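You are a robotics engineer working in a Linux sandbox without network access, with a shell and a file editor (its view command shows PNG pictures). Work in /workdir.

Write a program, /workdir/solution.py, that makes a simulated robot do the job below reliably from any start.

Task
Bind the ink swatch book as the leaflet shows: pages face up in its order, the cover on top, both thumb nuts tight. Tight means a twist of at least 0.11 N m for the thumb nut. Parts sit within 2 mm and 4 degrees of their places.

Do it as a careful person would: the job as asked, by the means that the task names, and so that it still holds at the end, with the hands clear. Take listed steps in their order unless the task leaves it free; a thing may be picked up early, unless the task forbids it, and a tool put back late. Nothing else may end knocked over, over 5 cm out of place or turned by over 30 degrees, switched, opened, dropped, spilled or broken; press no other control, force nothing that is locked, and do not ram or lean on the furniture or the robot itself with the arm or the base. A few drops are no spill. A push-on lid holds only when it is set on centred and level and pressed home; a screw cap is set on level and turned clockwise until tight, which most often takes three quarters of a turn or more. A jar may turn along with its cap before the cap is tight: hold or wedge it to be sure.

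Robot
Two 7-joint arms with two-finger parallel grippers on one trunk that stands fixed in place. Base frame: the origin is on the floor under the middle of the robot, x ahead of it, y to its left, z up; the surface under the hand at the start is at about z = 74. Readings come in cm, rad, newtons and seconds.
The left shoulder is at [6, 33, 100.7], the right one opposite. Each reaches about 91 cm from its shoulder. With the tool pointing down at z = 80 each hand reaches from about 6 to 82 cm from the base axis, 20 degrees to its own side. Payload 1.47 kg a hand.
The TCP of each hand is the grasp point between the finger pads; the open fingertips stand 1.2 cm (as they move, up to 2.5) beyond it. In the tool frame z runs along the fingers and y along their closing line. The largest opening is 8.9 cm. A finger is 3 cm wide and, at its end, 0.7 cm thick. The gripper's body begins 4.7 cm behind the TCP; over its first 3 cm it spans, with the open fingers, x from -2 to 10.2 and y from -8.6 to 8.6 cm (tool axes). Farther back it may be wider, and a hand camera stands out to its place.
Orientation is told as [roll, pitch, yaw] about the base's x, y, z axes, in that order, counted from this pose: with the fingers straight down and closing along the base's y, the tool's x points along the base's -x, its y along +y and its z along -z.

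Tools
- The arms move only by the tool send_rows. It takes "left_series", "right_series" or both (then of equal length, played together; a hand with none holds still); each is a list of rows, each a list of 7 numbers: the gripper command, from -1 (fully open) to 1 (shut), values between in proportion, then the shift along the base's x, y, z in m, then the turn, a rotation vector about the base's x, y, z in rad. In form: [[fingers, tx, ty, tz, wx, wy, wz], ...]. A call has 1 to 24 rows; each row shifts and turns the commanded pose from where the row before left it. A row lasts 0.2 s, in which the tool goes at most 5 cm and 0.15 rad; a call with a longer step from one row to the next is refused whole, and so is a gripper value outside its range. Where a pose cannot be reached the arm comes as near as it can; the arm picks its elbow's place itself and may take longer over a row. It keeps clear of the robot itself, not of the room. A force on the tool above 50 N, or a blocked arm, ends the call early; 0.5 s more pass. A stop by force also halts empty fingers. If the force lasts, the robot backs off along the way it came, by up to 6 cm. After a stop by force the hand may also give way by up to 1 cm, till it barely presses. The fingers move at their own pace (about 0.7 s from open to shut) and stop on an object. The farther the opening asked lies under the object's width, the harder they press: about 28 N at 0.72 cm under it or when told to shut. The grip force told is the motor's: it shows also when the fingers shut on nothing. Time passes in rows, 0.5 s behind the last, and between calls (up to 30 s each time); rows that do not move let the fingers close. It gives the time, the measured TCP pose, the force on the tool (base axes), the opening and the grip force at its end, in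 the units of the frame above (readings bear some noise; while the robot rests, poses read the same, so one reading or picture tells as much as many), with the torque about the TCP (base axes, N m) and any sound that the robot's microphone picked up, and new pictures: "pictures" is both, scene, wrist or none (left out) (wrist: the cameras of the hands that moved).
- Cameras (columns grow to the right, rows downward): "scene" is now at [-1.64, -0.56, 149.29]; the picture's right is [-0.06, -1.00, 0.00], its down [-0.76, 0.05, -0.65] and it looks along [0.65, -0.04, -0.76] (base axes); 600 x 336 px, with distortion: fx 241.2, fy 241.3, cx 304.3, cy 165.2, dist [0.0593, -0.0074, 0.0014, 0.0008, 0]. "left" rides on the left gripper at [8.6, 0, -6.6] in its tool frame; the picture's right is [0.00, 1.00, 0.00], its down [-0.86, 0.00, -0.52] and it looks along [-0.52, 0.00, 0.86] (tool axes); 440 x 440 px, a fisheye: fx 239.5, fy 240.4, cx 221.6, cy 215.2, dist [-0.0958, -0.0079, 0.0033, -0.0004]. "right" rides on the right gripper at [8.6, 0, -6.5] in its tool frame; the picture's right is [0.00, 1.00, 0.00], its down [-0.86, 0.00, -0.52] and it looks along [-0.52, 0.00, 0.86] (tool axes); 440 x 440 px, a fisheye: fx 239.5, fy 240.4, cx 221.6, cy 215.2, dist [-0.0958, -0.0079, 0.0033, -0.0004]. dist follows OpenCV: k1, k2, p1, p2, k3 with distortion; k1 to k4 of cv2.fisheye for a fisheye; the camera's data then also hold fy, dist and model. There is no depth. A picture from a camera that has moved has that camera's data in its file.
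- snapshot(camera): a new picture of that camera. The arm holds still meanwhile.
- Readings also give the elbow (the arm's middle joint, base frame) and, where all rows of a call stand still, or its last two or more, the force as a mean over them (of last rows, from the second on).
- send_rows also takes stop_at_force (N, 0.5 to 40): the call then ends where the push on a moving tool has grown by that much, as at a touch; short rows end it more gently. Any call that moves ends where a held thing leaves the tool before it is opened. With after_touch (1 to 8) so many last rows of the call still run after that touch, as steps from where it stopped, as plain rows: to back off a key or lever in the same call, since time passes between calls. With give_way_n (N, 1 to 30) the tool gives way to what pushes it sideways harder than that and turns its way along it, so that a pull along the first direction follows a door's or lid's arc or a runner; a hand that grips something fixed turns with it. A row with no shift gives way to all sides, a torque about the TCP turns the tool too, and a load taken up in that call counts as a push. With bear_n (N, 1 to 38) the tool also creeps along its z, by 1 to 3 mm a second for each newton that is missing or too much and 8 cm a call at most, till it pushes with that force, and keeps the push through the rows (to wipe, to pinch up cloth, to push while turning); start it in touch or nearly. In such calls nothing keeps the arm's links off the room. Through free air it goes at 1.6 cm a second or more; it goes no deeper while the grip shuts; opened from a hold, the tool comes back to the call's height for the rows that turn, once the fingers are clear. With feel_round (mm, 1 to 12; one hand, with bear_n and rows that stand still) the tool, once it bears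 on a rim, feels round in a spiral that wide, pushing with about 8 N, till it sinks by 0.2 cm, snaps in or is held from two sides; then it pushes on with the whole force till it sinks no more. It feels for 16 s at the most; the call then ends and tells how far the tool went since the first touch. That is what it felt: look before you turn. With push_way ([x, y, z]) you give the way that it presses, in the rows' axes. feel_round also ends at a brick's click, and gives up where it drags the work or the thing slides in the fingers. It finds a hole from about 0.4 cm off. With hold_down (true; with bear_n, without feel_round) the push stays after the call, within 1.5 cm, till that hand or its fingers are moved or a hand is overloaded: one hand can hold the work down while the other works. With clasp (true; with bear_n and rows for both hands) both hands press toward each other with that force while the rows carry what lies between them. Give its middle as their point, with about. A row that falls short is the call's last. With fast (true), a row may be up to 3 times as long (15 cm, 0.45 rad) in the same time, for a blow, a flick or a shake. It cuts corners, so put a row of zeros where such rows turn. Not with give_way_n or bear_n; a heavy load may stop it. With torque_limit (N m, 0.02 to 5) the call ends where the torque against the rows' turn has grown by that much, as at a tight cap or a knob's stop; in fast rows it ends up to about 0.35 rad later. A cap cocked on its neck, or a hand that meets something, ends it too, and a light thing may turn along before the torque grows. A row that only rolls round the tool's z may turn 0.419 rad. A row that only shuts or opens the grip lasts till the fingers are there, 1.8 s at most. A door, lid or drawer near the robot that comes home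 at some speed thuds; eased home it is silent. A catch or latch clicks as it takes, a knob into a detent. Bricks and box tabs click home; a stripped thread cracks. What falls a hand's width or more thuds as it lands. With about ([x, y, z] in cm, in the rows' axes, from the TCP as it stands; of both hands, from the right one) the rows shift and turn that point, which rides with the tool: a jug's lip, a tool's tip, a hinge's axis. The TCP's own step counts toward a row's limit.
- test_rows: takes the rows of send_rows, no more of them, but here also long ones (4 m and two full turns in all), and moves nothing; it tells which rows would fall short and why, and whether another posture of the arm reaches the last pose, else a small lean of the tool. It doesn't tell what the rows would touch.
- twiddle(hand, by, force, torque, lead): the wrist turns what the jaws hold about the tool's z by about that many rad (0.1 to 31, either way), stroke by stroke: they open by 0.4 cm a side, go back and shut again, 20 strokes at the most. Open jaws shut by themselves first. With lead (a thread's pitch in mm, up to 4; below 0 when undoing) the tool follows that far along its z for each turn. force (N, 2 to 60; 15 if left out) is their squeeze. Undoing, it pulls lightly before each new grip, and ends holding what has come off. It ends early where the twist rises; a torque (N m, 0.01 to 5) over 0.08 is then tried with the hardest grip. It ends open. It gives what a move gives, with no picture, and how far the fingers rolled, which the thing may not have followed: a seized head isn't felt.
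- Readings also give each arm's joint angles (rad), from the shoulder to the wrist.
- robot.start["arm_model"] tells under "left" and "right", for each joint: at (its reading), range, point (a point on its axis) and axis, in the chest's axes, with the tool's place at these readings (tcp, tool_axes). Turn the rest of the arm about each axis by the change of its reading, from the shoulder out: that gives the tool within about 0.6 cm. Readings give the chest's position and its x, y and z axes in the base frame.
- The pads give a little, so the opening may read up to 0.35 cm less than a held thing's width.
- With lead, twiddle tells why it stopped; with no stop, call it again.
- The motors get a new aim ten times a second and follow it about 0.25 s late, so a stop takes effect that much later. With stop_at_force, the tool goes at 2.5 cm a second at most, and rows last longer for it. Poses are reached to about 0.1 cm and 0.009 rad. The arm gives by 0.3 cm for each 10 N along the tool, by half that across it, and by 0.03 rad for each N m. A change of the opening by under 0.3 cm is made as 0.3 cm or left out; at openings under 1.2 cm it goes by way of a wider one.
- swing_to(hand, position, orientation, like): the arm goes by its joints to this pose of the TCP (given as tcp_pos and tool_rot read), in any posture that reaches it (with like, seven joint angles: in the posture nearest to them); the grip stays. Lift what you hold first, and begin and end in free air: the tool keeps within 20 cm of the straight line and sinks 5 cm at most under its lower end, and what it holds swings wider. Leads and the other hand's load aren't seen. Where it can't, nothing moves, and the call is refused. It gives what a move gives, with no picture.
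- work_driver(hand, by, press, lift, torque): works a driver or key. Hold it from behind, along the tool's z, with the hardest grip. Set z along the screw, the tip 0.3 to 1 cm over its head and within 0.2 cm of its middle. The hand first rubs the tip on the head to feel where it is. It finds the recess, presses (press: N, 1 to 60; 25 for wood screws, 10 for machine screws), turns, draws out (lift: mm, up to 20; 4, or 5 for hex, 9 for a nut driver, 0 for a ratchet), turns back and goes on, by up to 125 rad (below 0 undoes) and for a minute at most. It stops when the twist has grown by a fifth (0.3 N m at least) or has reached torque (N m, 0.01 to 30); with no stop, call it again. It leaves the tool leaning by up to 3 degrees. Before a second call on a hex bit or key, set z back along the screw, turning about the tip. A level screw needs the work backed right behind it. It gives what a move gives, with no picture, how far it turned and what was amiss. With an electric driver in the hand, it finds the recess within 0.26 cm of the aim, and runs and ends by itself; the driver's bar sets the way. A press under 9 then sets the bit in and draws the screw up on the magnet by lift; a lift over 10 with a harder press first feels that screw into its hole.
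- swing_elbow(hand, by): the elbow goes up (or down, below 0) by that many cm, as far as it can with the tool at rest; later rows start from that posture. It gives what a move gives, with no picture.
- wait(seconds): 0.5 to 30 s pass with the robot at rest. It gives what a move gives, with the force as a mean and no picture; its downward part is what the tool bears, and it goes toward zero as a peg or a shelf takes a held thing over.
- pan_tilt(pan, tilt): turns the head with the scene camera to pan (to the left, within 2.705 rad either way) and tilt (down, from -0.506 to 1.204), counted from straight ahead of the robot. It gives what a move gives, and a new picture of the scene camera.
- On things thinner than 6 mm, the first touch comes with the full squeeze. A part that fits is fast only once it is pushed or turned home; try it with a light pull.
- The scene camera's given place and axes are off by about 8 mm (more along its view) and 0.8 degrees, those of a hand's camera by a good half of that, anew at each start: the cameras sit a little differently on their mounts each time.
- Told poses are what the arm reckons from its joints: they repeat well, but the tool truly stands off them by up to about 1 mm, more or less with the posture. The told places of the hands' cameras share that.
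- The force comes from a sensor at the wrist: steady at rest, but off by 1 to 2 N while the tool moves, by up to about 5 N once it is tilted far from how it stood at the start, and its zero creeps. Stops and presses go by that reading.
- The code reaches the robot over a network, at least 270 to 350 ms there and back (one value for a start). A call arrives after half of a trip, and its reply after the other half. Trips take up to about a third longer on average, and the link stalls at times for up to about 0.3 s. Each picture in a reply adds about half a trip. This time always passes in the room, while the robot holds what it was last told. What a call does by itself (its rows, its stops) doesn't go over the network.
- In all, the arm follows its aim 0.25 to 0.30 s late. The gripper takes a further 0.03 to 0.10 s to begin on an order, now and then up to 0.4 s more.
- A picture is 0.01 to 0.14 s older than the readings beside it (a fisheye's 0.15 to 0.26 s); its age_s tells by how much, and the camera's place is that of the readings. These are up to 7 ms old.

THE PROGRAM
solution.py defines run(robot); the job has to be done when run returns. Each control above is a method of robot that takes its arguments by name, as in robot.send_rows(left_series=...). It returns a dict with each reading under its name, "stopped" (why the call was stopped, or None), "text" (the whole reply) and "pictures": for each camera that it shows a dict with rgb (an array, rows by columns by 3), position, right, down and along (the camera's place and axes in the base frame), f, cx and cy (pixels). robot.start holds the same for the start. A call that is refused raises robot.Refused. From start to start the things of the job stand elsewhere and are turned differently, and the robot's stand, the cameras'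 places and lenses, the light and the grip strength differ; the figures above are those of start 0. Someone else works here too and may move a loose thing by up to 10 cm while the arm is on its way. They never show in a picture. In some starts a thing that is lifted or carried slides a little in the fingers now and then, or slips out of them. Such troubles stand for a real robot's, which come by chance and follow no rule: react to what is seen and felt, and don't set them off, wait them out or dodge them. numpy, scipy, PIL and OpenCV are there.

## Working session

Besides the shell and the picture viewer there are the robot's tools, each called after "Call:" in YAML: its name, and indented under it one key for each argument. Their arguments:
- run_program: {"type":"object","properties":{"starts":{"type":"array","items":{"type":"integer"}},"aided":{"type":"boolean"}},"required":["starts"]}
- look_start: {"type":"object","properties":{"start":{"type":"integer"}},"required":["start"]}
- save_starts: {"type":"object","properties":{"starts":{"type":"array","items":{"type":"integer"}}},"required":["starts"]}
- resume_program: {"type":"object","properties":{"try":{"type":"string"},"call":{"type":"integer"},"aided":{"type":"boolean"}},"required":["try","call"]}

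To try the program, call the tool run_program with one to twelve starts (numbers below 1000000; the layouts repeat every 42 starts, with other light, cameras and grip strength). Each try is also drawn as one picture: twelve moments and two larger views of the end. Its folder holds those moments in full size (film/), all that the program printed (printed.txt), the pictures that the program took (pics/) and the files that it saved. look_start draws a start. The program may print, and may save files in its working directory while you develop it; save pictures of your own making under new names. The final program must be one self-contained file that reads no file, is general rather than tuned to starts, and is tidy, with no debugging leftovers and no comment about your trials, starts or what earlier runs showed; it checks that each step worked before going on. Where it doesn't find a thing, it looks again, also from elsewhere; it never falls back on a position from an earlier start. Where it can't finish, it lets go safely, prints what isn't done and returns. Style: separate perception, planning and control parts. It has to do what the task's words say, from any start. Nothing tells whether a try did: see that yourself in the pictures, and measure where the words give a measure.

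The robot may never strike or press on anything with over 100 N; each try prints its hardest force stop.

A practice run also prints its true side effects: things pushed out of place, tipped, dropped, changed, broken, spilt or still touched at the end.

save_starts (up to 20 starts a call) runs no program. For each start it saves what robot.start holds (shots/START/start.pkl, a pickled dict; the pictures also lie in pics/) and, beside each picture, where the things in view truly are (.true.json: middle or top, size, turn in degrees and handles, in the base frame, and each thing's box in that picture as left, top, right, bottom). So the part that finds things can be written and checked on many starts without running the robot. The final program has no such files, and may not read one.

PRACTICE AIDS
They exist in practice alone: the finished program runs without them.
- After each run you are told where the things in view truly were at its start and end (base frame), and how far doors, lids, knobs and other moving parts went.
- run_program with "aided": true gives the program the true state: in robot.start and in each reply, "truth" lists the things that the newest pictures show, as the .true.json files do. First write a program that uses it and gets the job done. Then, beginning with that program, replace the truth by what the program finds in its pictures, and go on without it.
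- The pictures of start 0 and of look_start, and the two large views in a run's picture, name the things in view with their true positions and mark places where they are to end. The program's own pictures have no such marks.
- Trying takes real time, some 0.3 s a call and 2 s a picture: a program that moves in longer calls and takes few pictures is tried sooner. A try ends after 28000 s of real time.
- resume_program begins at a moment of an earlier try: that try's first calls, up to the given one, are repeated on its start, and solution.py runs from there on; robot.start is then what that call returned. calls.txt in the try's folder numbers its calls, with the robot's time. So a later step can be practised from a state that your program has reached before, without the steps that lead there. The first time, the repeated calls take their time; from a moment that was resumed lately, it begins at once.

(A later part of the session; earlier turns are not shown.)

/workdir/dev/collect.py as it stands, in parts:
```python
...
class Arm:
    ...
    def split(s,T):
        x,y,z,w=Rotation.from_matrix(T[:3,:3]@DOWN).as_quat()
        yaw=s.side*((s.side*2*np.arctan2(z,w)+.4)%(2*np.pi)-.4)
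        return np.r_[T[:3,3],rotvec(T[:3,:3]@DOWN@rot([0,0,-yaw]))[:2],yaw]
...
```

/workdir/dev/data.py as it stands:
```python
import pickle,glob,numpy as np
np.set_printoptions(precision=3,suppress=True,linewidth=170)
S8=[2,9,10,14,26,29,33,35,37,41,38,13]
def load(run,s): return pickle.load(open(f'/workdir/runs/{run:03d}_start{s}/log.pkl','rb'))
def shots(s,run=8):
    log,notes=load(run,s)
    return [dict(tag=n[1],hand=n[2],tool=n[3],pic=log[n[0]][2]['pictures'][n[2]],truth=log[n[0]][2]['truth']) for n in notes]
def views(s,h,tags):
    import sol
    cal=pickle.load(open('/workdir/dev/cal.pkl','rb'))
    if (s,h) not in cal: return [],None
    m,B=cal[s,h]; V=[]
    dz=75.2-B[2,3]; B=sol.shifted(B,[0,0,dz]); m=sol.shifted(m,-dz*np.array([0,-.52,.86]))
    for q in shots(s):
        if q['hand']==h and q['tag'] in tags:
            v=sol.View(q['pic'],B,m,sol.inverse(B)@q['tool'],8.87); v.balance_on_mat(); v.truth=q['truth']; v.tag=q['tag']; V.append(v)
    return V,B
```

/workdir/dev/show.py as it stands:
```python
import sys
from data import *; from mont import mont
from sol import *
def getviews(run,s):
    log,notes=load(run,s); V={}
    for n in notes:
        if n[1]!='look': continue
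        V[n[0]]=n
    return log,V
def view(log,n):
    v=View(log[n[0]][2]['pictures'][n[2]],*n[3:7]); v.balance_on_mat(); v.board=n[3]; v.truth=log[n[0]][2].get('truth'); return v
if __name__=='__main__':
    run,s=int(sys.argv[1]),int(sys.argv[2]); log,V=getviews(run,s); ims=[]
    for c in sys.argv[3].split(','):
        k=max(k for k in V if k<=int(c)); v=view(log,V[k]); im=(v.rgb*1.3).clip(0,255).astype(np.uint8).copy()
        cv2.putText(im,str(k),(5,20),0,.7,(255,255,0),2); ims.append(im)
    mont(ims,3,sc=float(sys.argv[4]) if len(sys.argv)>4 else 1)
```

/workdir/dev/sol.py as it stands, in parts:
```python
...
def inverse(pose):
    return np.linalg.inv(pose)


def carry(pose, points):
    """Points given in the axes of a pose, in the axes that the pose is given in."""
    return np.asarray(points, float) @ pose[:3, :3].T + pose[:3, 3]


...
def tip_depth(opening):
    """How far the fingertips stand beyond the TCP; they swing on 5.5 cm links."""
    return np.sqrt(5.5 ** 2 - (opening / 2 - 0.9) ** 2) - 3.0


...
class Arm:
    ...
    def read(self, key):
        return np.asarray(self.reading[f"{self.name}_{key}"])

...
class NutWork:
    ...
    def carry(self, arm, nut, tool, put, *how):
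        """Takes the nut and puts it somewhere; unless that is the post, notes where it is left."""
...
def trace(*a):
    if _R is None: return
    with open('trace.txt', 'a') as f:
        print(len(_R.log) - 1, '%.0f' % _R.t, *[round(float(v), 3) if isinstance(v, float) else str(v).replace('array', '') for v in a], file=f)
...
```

```bash
cd /workdir/dev; cat > dsum.py <<'E'
import glob,re,sys,numpy as np
np.set_printoptions(precision=2,suppress=True)
for f in sorted(glob.glob('/workdir/runs/%03d_*/trace.txt'%int(sys.argv[1]))):
    print('\n==',f.split('/')[3],end=''); on=False
    for l in open(f).read().split('\n'):
        w=l.split()
        if len(w)<3: continue
        if w[2]=='DROP': print('\n  D',w[0],end=' '); on=True
        if w[2] in('plan','shove'):
            v=[np.array(x.split(),float) for x in re.findall(r'\[([^\]]*)\]',l)]
            if w[2]=='plan' and abs(abs(v[0][1])-18)<.3 and v[0][2]==.73: continue
            print('|',w[3] +' c'+w[5][:3] if w[2]=='plan' else 'SHOVE',v[0].round(1),v[1],'R' if w[2]=='plan' and v[4][2]<0 else '',end=' ')
        if w[2]=='TROUBLE' and w[3]!='dropped': print('!'+w[0],' '.join(w[-3:]),end=' ')
        if w[2]=='CHECKPOINT': print('\n  DONE',w[1],end='')
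E
python3 dsum.py 39
```

```text
== 039_start378
  D 79 | green c2.4 [-0.1 -0.7  1.6] [0.47 0.01]  !99 from the fingers | green c2.4 [-0.5 -0.1  1.5] [0.43 0.  ]  !116 the fingers missed | SHOVE [-0.6 -0.1  1.4] [0.44 0.  ]  | green c0.9 [-0.7 -8.   1.3] [0.41 0.05]  
  D 208 | gold c1.1 [-0.2  2.8  1.5] [ 0.44 -0.  ]  
  D 254 | red c3.8 [ 0.9 -1.2  2. ] [0.61 0.  ] R !275 the fingers missed | SHOVE [ 0.8 -1.2  2. ] [0.6 0. ]  | red c0.6 [-0.7 -2.2  0.7] [0. 0.]  | blue c0.0 [ -3.9 -21.1   0.7] [0. 0.]  
  D 332 | blue c1.2 [0.6 2.6 1.9] [0.51 0.  ]  
  D 379 | cover c2.9 [ 0.7 -0.2  1.9] [0.51 0.  ] R | cover c0.7 [-7.8 -2.1 -0.1] [0. 0.]  !422 the fingers missed | cover c0.7 [-7.7 -2.2 -0.1] [0. 0.]  !440 the fingers missed | cover c0.7 [-7.7 -2.2 -0.1] [0. 0.]  !477 from the fingers | cover c0.7 [-7.7 -2.2 -0.1] [0. 0.]  !496 the fingers missed | cover c0.7 [-8.1 -2.2 -0.1] [0. 0.]  !516 from the fingers !522 the cover sheet 
== 039_start379
  D 79 !86 the green sheet | SHOVE [0.  1.3 1.5] [ 0.5 -0. ]  | green c0.1 [-1.6  7.9  1.7] [0.37 0.07]  
  D 145 | gold c2.7 [0.3 0.5 1.7] [0.51 0.  ] R !163 from the fingers | SHOVE [-0.1  0.5  1.6] [0.46 0.  ]  | gold c2.3 [-0.2  0.7  1.5] [0.45 0.  ]  !193 from the fingers | SHOVE [-0.4  0.6  1.6] [ 0.43 -0.01]  | gold c0.2 [-1.1  0.   0.7] [0. 0.]  
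  D 286 | red c2.8 [ 0.7 -0.4  2. ] [ 0.58 -0.01] R !303 the fingers missed | SHOVE [ 0.6 -0.4  1.9] [ 0.55 -0.  ]  | red c2.5 [ 0.4 -0.8  1.8] [ 0.51 -0.  ] R !332 from the fingers | SHOVE [-0.1 -0.7  1.6] [ 0.42 -0.  ]  | red c0.4 [-0.8 -4.7  0.7] [0. 0.]  
  D 429 | blue c2.2 [0.3 1.5 1.8] [ 0.49 -0.01]  | cover c0.0 [-3.1 18.9  0.7] [0. 0.]  
  D 477 | cover c2.1 [0.9 0.3 2. ] [0.52 0.  ] R | cover c0.7 [-9.  -5.1 -0.1] [0. 0.]  
  DONE 1093
== 039_start380
  D 79 | green c2.4 [-0.2 -0.7  1.5] [0.47 0.  ] R !97 from the fingers | SHOVE [-0.6 -0.8  1.4] [0.44 0.  ]  | green c0.6 [-1.2 -2.3  0.3] [0.01 0.  ]  
  D 154 | gold c2.4 [0.3 2.3 1.7] [0.5 0. ]  !173 from the fingers | SHOVE [-0.1  2.2  1.6] [ 0.46 -0.  ]  | gold c0.8 [-0.8  7.7  1.3] [ 0.4  -0.06]  
  D 232 | red c3.2 [0.6 1.2 1.9] [ 0.56 -0.  ] R !251 from the fingers | SHOVE [0.2 1.1 1.7] [ 0.46 -0.  ]  | red c0.6 [-0.9  1.7  0.7] [0. 0.]  
  D 310 | blue c1.4 [0.5 2.3 1.9] [ 0.51 -0.  ]  | cover c0.1 [-3.4 20.8  0.7] [0. 0.]  
  D 358 | cover c0.9 [0.6 3.6 1.9] [ 0.49 -0.  ]  
  DONE 797
== 039_start381
  D 79 | green c2.6 [-0.   1.8  1.6] [0.49 0.  ] R !97 from the fingers | SHOVE [-0.4  1.8  1.4] [0.46 0.  ]  | green c1.1 [-0.8  8.1  1.4] [ 0.4  -0.04]  !126 from the fingers | SHOVE [-0.6  8.1  1.4] [ 0.42 -0.04]  | green c0.7 [-2.2  8.9  1.3] [ 0.38 -0.04]  
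  D 222 | gold c3.2 [0.7 1.3 1.9] [0.58 0.  ] R !239 the fingers missed | SHOVE [0.5 1.3 1.7] [0.54 0.  ]  | gold c0.2 [-1.3  5.4  0.7] [0. 0.]  
  D 299 !302 did not arrive | red c1.4 [ 0.5 -2.4  1.8] [0.5 0. ]  
  D 366 | blue c1.6 [ 0.5 -1.6  1.8] [0.47 0.  ]  | cover c0.3 [-3.9 21.9  0.7] [ 0.02 -0.14]  
  D 416 | cover c4.2 [1. 1. 2.] [0.6 0. ] R !434 the fingers missed | SHOVE [0.5 1.  1.9] [0.46 0.  ]  | cover c0.3 [-0.2  1.2  1.2] [0.02 0.  ]  
  DONE 998
== 039_start382
  D 79 | green c2.2 [-0.5 -1.5  1.5] [0.44 0.  ] R !97 from the fingers | SHOVE [-0.5 -1.5  1.5] [0.44 0.  ]  | green c0.7 [-1.2 -2.6  0.2] [ 0.01 -0.  ]  
  D 154 | gold c2.5 [ 0.3 -1.7  1.7] [ 0.52 -0.  ] R | gold c0.7 [-10.1  15.   -0.1] [0. 0.]  !196 from the fingers | gold c0.7 [-10.1  15.   -0.1] [0. 0.]  !214 from the fingers | gold c0.7 [-10.   15.1  -0.1] [0. 0.]  !251 from the fingers | gold c0.9 [-9.8 15.  -0.1] [0. 0.]  
  D 297 | red c2.5 [0.5 0.1 1.7] [ 0.49 -0.  ] R | red c1.3 [-7.6 -3.1 -0.1] [0. 0.]  
  D 365 | blue c2.8 [0.9 0.6 2. ] [ 0.57 -0.  ] R !385 from the fingers !395 not in sight !414 not in sight !433 not in sight !452 not in sight !471 not in sight !490 not in sight !509 not in sight !528 not in sight 
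== 039_start384!76 from the fingers | green c1.0 [ 0.4 -5.7  1.7] [ 0.51 -0.  ]  !95 the fingers missed | SHOVE [ 0.3 -5.6  1.6] [ 0.5 -0. ]  | green c1.0 [-0.2 -8.6  1.3] [0.41 0.04]  
  D 130 | green c2.6 [-0.1 -1.1  1.5] [0.47 0.  ]  
  D 194 | gold c1.3 [-0.3 -2.   1.5] [0.43 0.  ]  
  D 242 | red c2.0 [0.1 1.4 1.6] [0.45 0.  ]  !260 from the fingers | SHOVE [-0.1  1.4  1.6] [ 0.42 -0.  ]  | red c0.7 [-0.7  7.7  1.2] [ 0.39 -0.07]  
  D 319 | blue c1.9 [0.5 1.3 1.9] [ 0.49 -0.  ] R !339 from the fingers | SHOVE [0.3 1.2 1.8] [ 0.48 -0.  ]  | blue c0.1 [-0.6  6.3  0.7] [0. 0.]  | cover c0.0 [-4.  20.5  0.7] [0. 0.]  
  D 397 | cover c0.0 [1.6 1.1 2.3] [ 0.04 -0.  ]  
  DONE 843
== 039_start385
  D 79 | green c2.2 [-0.   0.7  1.6] [ 0.47 -0.  ]  !99 sheet has slipped | green c2.2 [-0.3  0.7  1.5] [0.45 0.  ]  !116 the fingers missed | SHOVE [-0.5  0.7  1.4] [0.44 0.  ]  | green c0.9 [-0.7  8.1  1.3] [ 0.39 -0.04]  
  D 208 | gold c2.9 [0.5 0.4 1.8] [ 0.56 -0.  ] R !226 from the fingers | SHOVE [0.1 0.4 1.7] [0.47 0.  ]  | gold c0.1 [-1.1  1.9  0.7] [0. 0.]  
  D 283 | red c1.9 [ 0.2 -0.4  1.7] [0.46 0.  ] R | red c0.7 [-9.8  8.  -0.1] [0. 0.]  
  D 353 | blue c2.0 [0.6 0.5 1.9] [0.51 0.  ] R | blue c0.7 [-9.6  8.1 -0.1] [0. 0.]  | cover c0.0 [-3.7 21.2  0.7] [0. 0.]  
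  D 424 | cover c0.0 [ 1.5 -1.6  2.4] [ 0.03 -0.  ]  
  DONE 918
== 039_start388
  D 79 | green c2.6 [0.3 0.5 1.7] [0.52 0.  ] R !96 the fingers missed | SHOVE [0.1 0.5 1.6] [0.49 0.  ]  | green c1.1 [-0.6  8.1  1.3] [ 0.4  -0.04]  
  D 152 | gold c2.4 [ 0.2 -0.6  1.6] [0.48 0.  ] R !169 the fingers missed | SHOVE [ 0.4 -0.5  1.7] [ 0.51 -0.  ]  | gold c0.8 [-0.4 -7.9  1.3] [0.41 0.07]  
  D 230 | red c2.6 [0.9 1.9 1.9] [0.59 0.  ] R | red c0.7 [-9.6 10.  -0.1] [0. 0.]  | blue c0.0 [ -3.9 -20.9   0.7] [0. 0.]  
  D 300 | blue c2.8 [ 0.9 -0.4  2. ] [0.56 0.  ] R !317 the fingers missed !328 not in sight !347 not in sight !366 not in sight !385 not in sight !404 not in sight !423 not in sight !442 not in sight !461 not in sight !480 not in sight !499 not in sight !518 not in sight 
== 039_start399
  D 79 | green c2.3 [0.1 0.5 1.6] [0.5 0. ] R !98 from the fingers | SHOVE [-0.1  0.5  1.6] [0.48 0.  ]  | green c1.1 [-0.7  8.1  1.3] [ 0.4  -0.04]  
  D 156 | gold c1.9 [-0.1  0.8  1.6] [0.45 0.  ]  !174 from the fingers | SHOVE [-0.4  0.9  1.5] [ 0.41 -0.  ]  | gold c0.1 [-1.1  1.9  0.7] [0. 0.]  
  D 230 | red c2.6 [ 0.4 -1.5  1.8] [0.5 0. ] R | red c0.0 [-10.  -10.    0.4] [ 0.01 -0.07]  
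  D 301 !307 the blue sheet | SHOVE [2.6 0.2 1.5] [-0.74 -0.  ]  !323 the blue sheet | blue c3.9 [4.1 2.3 0.6] [-0.33 -0.  ]  !358 from the fingers | blue c8.0 [4.3 2.3 0.5] [-0.32 -0.  ]  | cover c0.0 [-3.7 21.2  0.7] [0. 0.]  
  D 403 | cover c2.0 [0.6 0.8 1.9] [0.47 0.  ]  
  DONE 926
== 039_start410
  D 79 | green c2.2 [-0.4 -0.2  1.4] [0.44 0.  ] R !98 from the fingers | SHOVE [-0.6 -0.1  1.4] [0.43 0.  ]  | green c1.1 [-0.6 -8.   1.3] [0.4  0.04]  
  D 158 | gold c2.6 [ 0.1 -0.4  1.7] [0.45 0.  ]  !176 from the fingers | SHOVE [-0.1 -0.4  1.6] [ 0.42 -0.  ]  | gold c0.9 [-1.1 -0.9  0.5] [-0.01 -0.  ]  
  D 234 | red c2.5 [0.8 2.  1.9] [0.6 0. ] R | red c0.7 [-9.7 -5.9 -0.1] [0. 0.]  !279 from the fingers | red c0.8 [-9.6 -6.  -0.1] [0. 0.]  !299 from the fingers | red c0.7 [-9.6 -6.  -0.1] [0. 0.]  | blue c0.2 [ -3.8 -21.2   0.7] [0. 0.]  
  D 363 | blue c2.2 [ 0.7 -0.8  1.9] [0.51 0.  ] R !382 from the fingers | SHOVE [ 0.5 -0.7  1.8] [0.47 0.  ]  | blue c0.3 [-0.6 -5.9  0.7] [0. 0.]  
  D 440 | cover c0.0 [1.5 0.6 2.3] [ 0.02 -0.  ]  
  DONE 967
== 039_start415
  D 83 | green c3.0 [ 0.6 -1.6  1.8] [0.58 0.  ] R !101 the fingers missed | SHOVE [ 0.3 -1.6  1.7] [0.52 0.  ]  | green c0.0 [-1.7 -5.3  0.7] [ 0.01 -0.06]  
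  D 159 | gold c3.0 [ 0.5 -1.1  1.8] [ 0.55 -0.  ] R !176 the fingers missed | SHOVE [ 0.1 -1.2  1.6] [0.49 0.  ]  | gold c0.9 [-0.9 -7.7  1.3] [0.41 0.05]  
  D 232 | red c3.0 [ 0.7 -0.4  1.9] [0.56 0.  ] R !249 the fingers missed | SHOVE [ 0.6 -0.3  1.9] [0.54 0.  ]  | red c0.7 [-0.8 -1.9  0.7] [0. 0.]  | blue c0.2 [ -4.  -20.9   0.7] [0. 0.]  
  D 311 | blue c2.3 [0.7 1.6 1.9] [0.53 0.  ]  
  D 356 | cover c1.6 [0.9 0.  2. ] [ 0.51 -0.01] R | cover c0.0 [-10.  -10.    0.4] [ 0.01 -0.07]  
  DONE 840
== 039_start419
  D 83 | green c3.0 [ 0.5 -1.2  1.8] [0.56 0.  ] R !101 from the fingers | SHOVE [ 0.1 -1.2  1.6] [0.49 0.  ]  | green c0.0 [-0.8 -7.7  1.7] [ 0.4  -0.06]  
  D 157 | gold c2.5 [0.3 1.  1.7] [ 0.5 -0. ] R !175 from the fingers | SHOVE [-0.1  1.   1.6] [0.45 0.  ]  | gold c1.1 [-1.1  1.5  0.4] [-0.  0.]  
  D 236 | red c3.2 [ 0.8 -0.9  1.9] [0.57 0.  ] R !254 the fingers missed | SHOVE [ 0.6 -0.9  1.8] [0.53 0.  ]  | red c0.3 [-0.7 -5.3  0.7] [0. 0.]  | blue c0.2 [ -3.8 -20.7   0.7] [0. 0.]  
  D 314 | blue c2.7 [0.7 0.8 1.9] [0.53 0.  ] R | blue c1.8 [-8.5 14.   0.7] [-0.36 -0.  ]  !355 the fingers missed | blue c2.6 [-8.3 13.9  0.5] [-0.33 -0.  ]  !374 the fingers missed | blue c2.1 [-8.1 13.9  0.6] [-0.32 -0.  ]  
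  D 443 | cover c1.1 [0.7 2.2 1.9] [0.49 0.  ] R | cover c1.0 [-8.9  4.  -0.1] [0. 0.]  
  DONE 998
```

```bash
cd /workdir/dev; cat > t22.py <<'E'
import sys
from data import *
from sol import *
def dump(run,s,calls):
    log,notes=load(run,s)
    for c in calls:
        print('--',s,c)
        for i in range(c-9,c+1):
            n,kw,o=log[i]
            h='left' if 'left_series' in kw else 'right'
            if n!='send_rows': continue
            B=[x for x in notes if x[2]==h and x[0]<=i][-1][3]
            p=carry(inverse(B),o[h+'_tcp_pos']); op=o[h+'_opening']
            print(i,h[0],len(kw[h+'_series']),'cmd %.2f'%((1-kw[h+'_series'][-1][0])/2*8.87),'op',op,'gf',o[h+'_gripper_force'],'p',p,'tip %.2f'%(p[2]-tip_depth(op)),'rot',o[h+'_tool_rot'],'F',o[h+'_ft_force'],(o['stopped'] or '')[30:50])
dump(39,378,[422,440,477,496]); dump(39,382,[196,214,270]); dump(39,410,[279])
E
python3 t22.py; python3 show.py 39 382 391,393 1; cp ../v.png ../v2.png;  python3 show.py 39 388 324,326 1
```

```text
-- 378 422
413 l 2 cmd 4.20 op 4.2 gf 0.0 p [-7.74  -4.139  4.519] tip 2.15 rot [0.002, 0.0, 1.569] F [0.4, 0.3, 0.1] 
414 l 2 cmd 4.20 op 4.2 gf 0.1 p [-7.72  -4.119  4.419] tip 2.05 rot [0.002, 0.0, 1.569] F [0.2, 0.0, 0.3] 
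416 l 2 cmd 4.20 op 4.2 gf 0.0 p [-7.7   -4.049  3.699] tip 1.33 rot [0.002, 0.0, 1.569] F [0.3, 0.2, 0.1] 
417 l 6 cmd 4.20 op 4.2 gf 0.0 p [-7.7   -4.069  2.289] tip -0.08 rot [0.002, 0.0, 1.569] F [0.1, 0.0, 0.2] 
418 l 11 cmd 4.20 op 4.2 gf 0.0 p [-7.7   -4.089  2.069] tip -0.30 rot [0.002, 0.0, 1.569] F [-0.5, 0.5, 1.2] the force on the too
419 l 1 cmd 4.20 op 4.2 gf 0.0 p [-7.69  -4.089  2.069] tip -0.30 rot [0.002, 0.0, 1.569] F [0.1, 0.3, 0.8] 
420 l 2 cmd 3.34 op 3.27 gf 0.0 p [-7.68  -4.109  2.139] tip -0.31 rot [-0.007, 0.002, 1.569] F [0.3, -0.7, 1.8] 
421 l 2 cmd 3.00 op 3.0 gf 0.3 p [-7.77  -4.099  2.159] tip -0.31 rot [-0.005, 0.002, 1.569] F [0.1, -0.2, 3.1] 
422 l 2 cmd 2.66 op 2.52 gf 0.6 p [-7.77  -4.139  2.379] tip -0.11 rot [-0.007, 0.002, 1.569] F [-1.6, 0.8, 6.4] 
-- 378 440
431 r 2 cmd 4.20 op 4.23 gf 0.1 p [-7.721 -3.172  4.509] tip 2.14 rot [0.005, 0.0, -1.567] F [0.2, 0.2, -0.8] 
432 r 2 cmd 4.20 op 4.23 gf 0.1 p [-7.741 -3.163  4.319] tip 1.95 rot [0.005, 0.0, -1.576] F [0.2, 0.2, -0.7] 
434 r 2 cmd 4.20 op 4.23 gf 0.2 p [-7.703 -3.135  3.639] tip 1.27 rot [0.005, 0.0, -1.576] F [0.0, 0.4, -0.7] 
435 r 6 cmd 4.20 op 4.23 gf 0.1 p [-7.745 -3.159  2.269] tip -0.10 rot [0.0, 0.009, -1.571] F [0.1, 0.3, -0.6] 
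436 r 11 cmd 4.20 op 4.23 gf 0.1 p [-7.706 -3.16   1.999] tip -0.37 rot [0.0, 0.009, -1.571] F [0.2, 0.2, -0.3]  the force on the to
437 r 1 cmd 4.20 op 4.23 gf 0.1 p [-7.706 -3.16   1.999] tip -0.37 rot [0.0, 0.009, -1.571] F [0.1, 0.0, -0.5] 
438 r 2 cmd 3.34 op 3.36 gf 0.1 p [-7.716 -3.16   2.059] tip -0.39 rot [0.0, 0.009, -1.571] F [0.5, 0.7, 1.5] 
439 r 2 cmd 3.00 op 3.0 gf 3.3 p [-7.726 -3.2    2.109] tip -0.36 rot [0.0, 0.009, -1.571] F [-0.2, 0.9, 2.9] 
440 r 2 cmd 2.66 op 2.52 gf 0.7 p [-7.775 -3.149  2.349] tip -0.14 rot [0.0, 0.007, -1.571] F [-2.0, -0.3, 6.2] 
-- 378 477
468 l 2 cmd 4.20 op 4.2 gf 0.1 p [-7.663 -0.168  4.349] tip 1.98 rot [0.0, -0.002, 1.569] F [0.2, 0.4, 0.0] 
470 l 2 cmd 4.20 op 4.2 gf 0.0 p [-7.663 -0.069  3.629] tip 1.26 rot [0.0, -0.002, 1.569] F [0.1, 0.1, 0.2] 
471 l 6 cmd 4.20 op 4.2 gf 0.0 p [-7.693 -0.079  2.259] tip -0.11 rot [0.0, -0.002, 1.569] F [0.2, -0.1, 0.2] 
472 l 11 cmd 4.20 op 4.2 gf 0.0 p [-7.663 -0.079  2.059] tip -0.31 rot [0.0, -0.002, 1.569] F [0.3, 0.2, 0.8] the force on the too
473 l 1 cmd 4.20 op 4.2 gf 0.0 p [-7.663 -0.079  2.059] tip -0.31 rot [0.0, -0.002, 1.569] F [0.2, 0.1, 0.6] 
474 l 2 cmd 3.34 op 3.33 gf 0.0 p [-7.683 -0.089  2.139] tip -0.31 rot [-0.002, 0.005, 1.569] F [0.6, -0.1, 2.2] 
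475 l 2 cmd 3.00 op 2.91 gf 3.2 p [-7.693 -0.089  2.189] tip -0.28 rot [-0.002, 0.005, 1.567] F [-0.7, 0.6, 3.9] 
476 l 2 cmd 2.66 op 2.67 gf 4.1 p [-7.713 -0.109  2.409] tip -0.07 rot [-0.004, 0.003, 1.567] F [-2.2, 1.5, 6.1] 
477 l 3 cmd 2.66 op 2.52 gf 0.1 p [-7.763 -0.059  3.499] tip 1.01 rot [-0.002, 0.003, 1.567] F [0.3, 0.4, 0.0] the held thing left 
-- 378 496
487 l 2 cmd 4.20 op 4.2 gf 0.0 p [-7.77  -3.209  4.589] tip 2.22 rot [0.0, -0.003, 1.562] F [0.3, 0.4, 0.0] 
488 l 2 cmd 4.20 op 4.2 gf 0.0 p [-7.631 -3.118  4.379] tip 2.01 rot [0.0, -0.003, 1.562] F [0.5, 0.2, 0.1] 
490 l 2 cmd 4.20 op 4.2 gf 0.0 p [-7.691 -3.189  3.669] tip 1.30 rot [0.002, 0.003, 1.562] F [0.0, 0.1, 0.0] 
491 l 6 cmd 4.20 op 4.2 gf 0.2 p [-7.691 -3.159  2.339] tip -0.03 rot [0.0, 0.003, 1.562] F [0.2, 0.4, 0.1] 
492 l 11 cmd 4.20 op 4.2 gf 0.1 p [-7.671 -3.159  2.059] tip -0.31 rot [0.0, 0.003, 1.562] F [-0.2, 0.6, 0.6] the force on the too
493 l 1 cmd 4.20 op 4.2 gf 0.1 p [-7.671 -3.159  2.059] tip -0.31 rot [0.0, 0.003, 1.562] F [0.0, 0.5, 0.2] 
494 l 2 cmd 3.34 op 3.33 gf 0.1 p [-7.631 -3.159  2.139] tip -0.31 rot [0.0, 0.003, 1.562] F [2.1, 0.3, 2.2] 
495 l 2 cmd 3.00 op 2.91 gf 3.7 p [-7.751 -3.189  2.199] tip -0.27 rot [-0.003, 0.002, 1.56] F [0.1, 1.0, 4.1] 
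496 l 2 cmd 2.66 op 2.67 gf 0.2 p [-7.821 -3.189  2.159] tip -0.32 rot [-0.002, 0.0, 1.562] F [-0.2, 0.1, 1.2] the held thing left 
-- 382 196
187 l 2 cmd 6.00 op 6.03 gf 0.1 p [-10.034  14.991   4.199] tip 2.12 rot [-0.003, 0.004, 1.571] F [-0.4, -0.1, -0.1] 
189 l 2 cmd 6.00 op 6.03 gf 0.0 p [-9.993 15.084  3.47 ] tip 1.39 rot [-0.003, 0.004, 1.571] F [-0.2, -0.1, -0.4] 
190 l 6 cmd 6.00 op 6.03 gf 0.1 p [-9.993 15.091  2.11 ] tip 0.03 rot [-0.003, 0.004, 1.571] F [0.2, -0.4, -0.3] 
191 l 11 cmd 6.00 op 6.03 gf 0.0 p [-9.983 15.072  1.87 ] tip -0.21 rot [-0.001, 0.004, 1.571] F [-0.4, -0.3, 0.7] the force on the too
192 l 1 cmd 6.00 op 6.03 gf 0.0 p [-9.993 15.081  1.97 ] tip -0.11 rot [-0.003, 0.004, 1.571] F [-0.2, 0.2, 0.0] 
193 l 2 cmd 5.14 op 5.14 gf 0.3 p [-9.993 15.061  2.03 ] tip -0.21 rot [-0.002, 0.003, 1.562] F [-0.3, -0.7, 1.5] 
194 l 2 cmd 4.80 op 4.81 gf 1.5 p [-10.113  15.062   2.07 ] tip -0.22 rot [0.002, 0.002, 1.564] F [-2.5, -0.3, 3.6] 
195 l 2 cmd 4.46 op 4.55 gf 3.7 p [-9.923 15.069  2.3  ] tip -0.03 rot [0.005, 0.004, 1.564] F [-1.5, 0.4, 6.2] 
196 l 3 cmd 4.46 op 4.4 gf 0.2 p [-9.993 15.024  3.419] tip 1.08 rot [0.002, 0.002, 1.564] F [-0.4, -0.2, -0.5] the held thing left 
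-- 382 214
205 l 2 cmd 6.00 op 5.99 gf 0.1 p [-10.084  15.002   4.139] tip 2.05 rot [0.002, 0.002, 1.573] F [-0.5, -0.2, -0.2] 
207 l 2 cmd 6.00 op 5.99 gf 0.1 p [-10.092  15.165   3.43 ] tip 1.34 rot [0.002, 0.004, 1.573] F [0.0, -0.1, -0.4] 
208 l 6 cmd 6.00 op 5.99 gf 0.1 p [-10.113  15.092   2.14 ] tip 0.05 rot [0.002, 0.002, 1.573] F [0.1, -0.3, -0.6] 
209 l 11 cmd 6.00 op 5.99 gf 0.0 p [-10.093  15.093   1.86 ] tip -0.23 rot [0.002, 0.002, 1.573] F [0.6, -0.3, 0.1] the force on the too
210 l 1 cmd 6.00 op 5.99 gf 0.1 p [-10.113  15.072   1.95 ] tip -0.14 rot [0.002, 0.002, 1.573] F [-0.2, 0.1, -0.5] 
211 l 2 cmd 5.14 op 5.22 gf 0.4 p [-10.093  15.052   1.99 ] tip -0.24 rot [0.002, 0.002, 1.573] F [-0.5, -0.2, 0.8] 
212 l 2 cmd 4.80 op 4.81 gf 1.0 p [-10.073  15.081   2.11 ] tip -0.18 rot [-0.002, 0.007, 1.572] F [-0.7, -0.3, 1.8] 
213 l 2 cmd 4.46 op 4.62 gf 4.4 p [-10.113  15.071   2.22 ] tip -0.10 rot [-0.005, 0.005, 1.572] F [-2.8, 0.5, 5.2] 
214 l 3 cmd 4.46 op 4.48 gf 0.0 p [-10.113  15.106   3.4  ] tip 1.07 rot [0.0, 0.007, 1.573] F [0.4, 0.0, -0.5] the held thing left 
-- 382 270
261 l 2 cmd 6.00 op 5.99 gf 0.1 p [-9.773 17.259  4.28 ] tip 2.19 rot [-0.004, 0.106, 1.574] F [-0.4, 0.0, -0.8] 
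263 l 2 cmd 6.00 op 5.99 gf 0.1 p [-9.703 17.251  3.58 ] tip 1.49 rot [0.002, 0.106, 1.579] F [-0.3, -0.4, -0.6] 
264 l 6 cmd 6.00 op 5.99 gf 0.0 p [-9.713 17.247  2.29 ] tip 0.20 rot [0.002, 0.106, 1.579] F [-0.5, 0.4, -0.4] 
265 l 11 cmd 6.00 op 5.99 gf 0.4 p [-9.713 17.249  2.03 ] tip -0.06 rot [0.002, 0.106, 1.579] F [-0.1, 0.5, -0.2] the force on the too
266 l 1 cmd 6.00 op 5.99 gf 0.1 p [-9.713 17.238  2.14 ] tip 0.05 rot [0.002, 0.106, 1.579] F [-0.1, -0.1, -1.0] 
267 l 2 cmd 5.14 op 5.22 gf 0.1 p [-9.703 17.228  2.18 ] tip -0.05 rot [0.002, 0.106, 1.579] F [0.1, -0.1, 0.3] 
268 l 2 cmd 4.80 op 4.85 gf 1.0 p [-9.743 17.238  2.19 ] tip -0.09 rot [0.003, 0.106, 1.579] F [-0.7, 0.0, 1.6] 
269 l 2 cmd 4.46 op 4.81 gf 8.3 p [-9.743 17.238  2.21 ] tip -0.08 rot [0.003, 0.104, 1.579] F [-0.9, -0.1, 1.8] 
270 l 3 cmd 4.46 op 4.81 gf 8.1 p [-9.764 17.202  3.57 ] tip 1.28 rot [0.003, 0.106, 1.579] F [-0.4, 0.1, -1.4] 
-- 410 279
270 l 2 cmd 5.40 op 5.4 gf 0.0 p [-9.721 -6.898  4.229] tip 2.03 rot [0.004, 0.002, 1.602] F [-0.5, -0.2, 0.1] 
272 l 2 cmd 5.40 op 5.4 gf 0.0 p [-9.681 -6.916  3.539] tip 1.34 rot [-0.005, 0.002, 1.602] F [-0.4, -0.1, -0.2] 
273 l 6 cmd 5.40 op 5.4 gf 0.1 p [-9.741 -6.952  2.229] tip 0.03 rot [-0.007, 0.002, 1.6] F [-0.8, -0.1, -0.2] 
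274 l 11 cmd 5.40 op 5.4 gf 0.3 p [-9.741 -6.941  1.889] tip -0.31 rot [-0.006, 0.002, 1.6] F [-1.0, -0.3, 0.7] the force on the too
275 l 1 cmd 5.40 op 5.4 gf 0.1 p [-9.741 -6.951  2.009] tip -0.19 rot [-0.007, 0.002, 1.602] F [-0.6, -0.2, 0.2] 
276 l 2 cmd 4.54 op 4.61 gf 0.1 p [-9.771 -6.971  2.009] tip -0.31 rot [-0.002, 0.002, 1.6] F [-0.5, -0.1, 0.3] 
277 l 2 cmd 4.20 op 4.21 gf 0.2 p [-9.771 -6.991  2.049] tip -0.32 rot [-0.002, 0.002, 1.6] F [-1.5, 0.6, 2.5] 
278 l 2 cmd 3.86 op 4.21 gf 9.3 p [-9.781 -6.991  2.059] tip -0.31 rot [-0.002, 0.004, 1.6] F [-1.6, 0.5, 2.7] 
279 l 3 cmd 3.86 op 3.67 gf 0.0 p [-9.751 -7.015  3.409] tip 0.99 rot [-0.002, 0.004, 1.6] F [-0.3, -0.1, -0.2] the held thing left 
```

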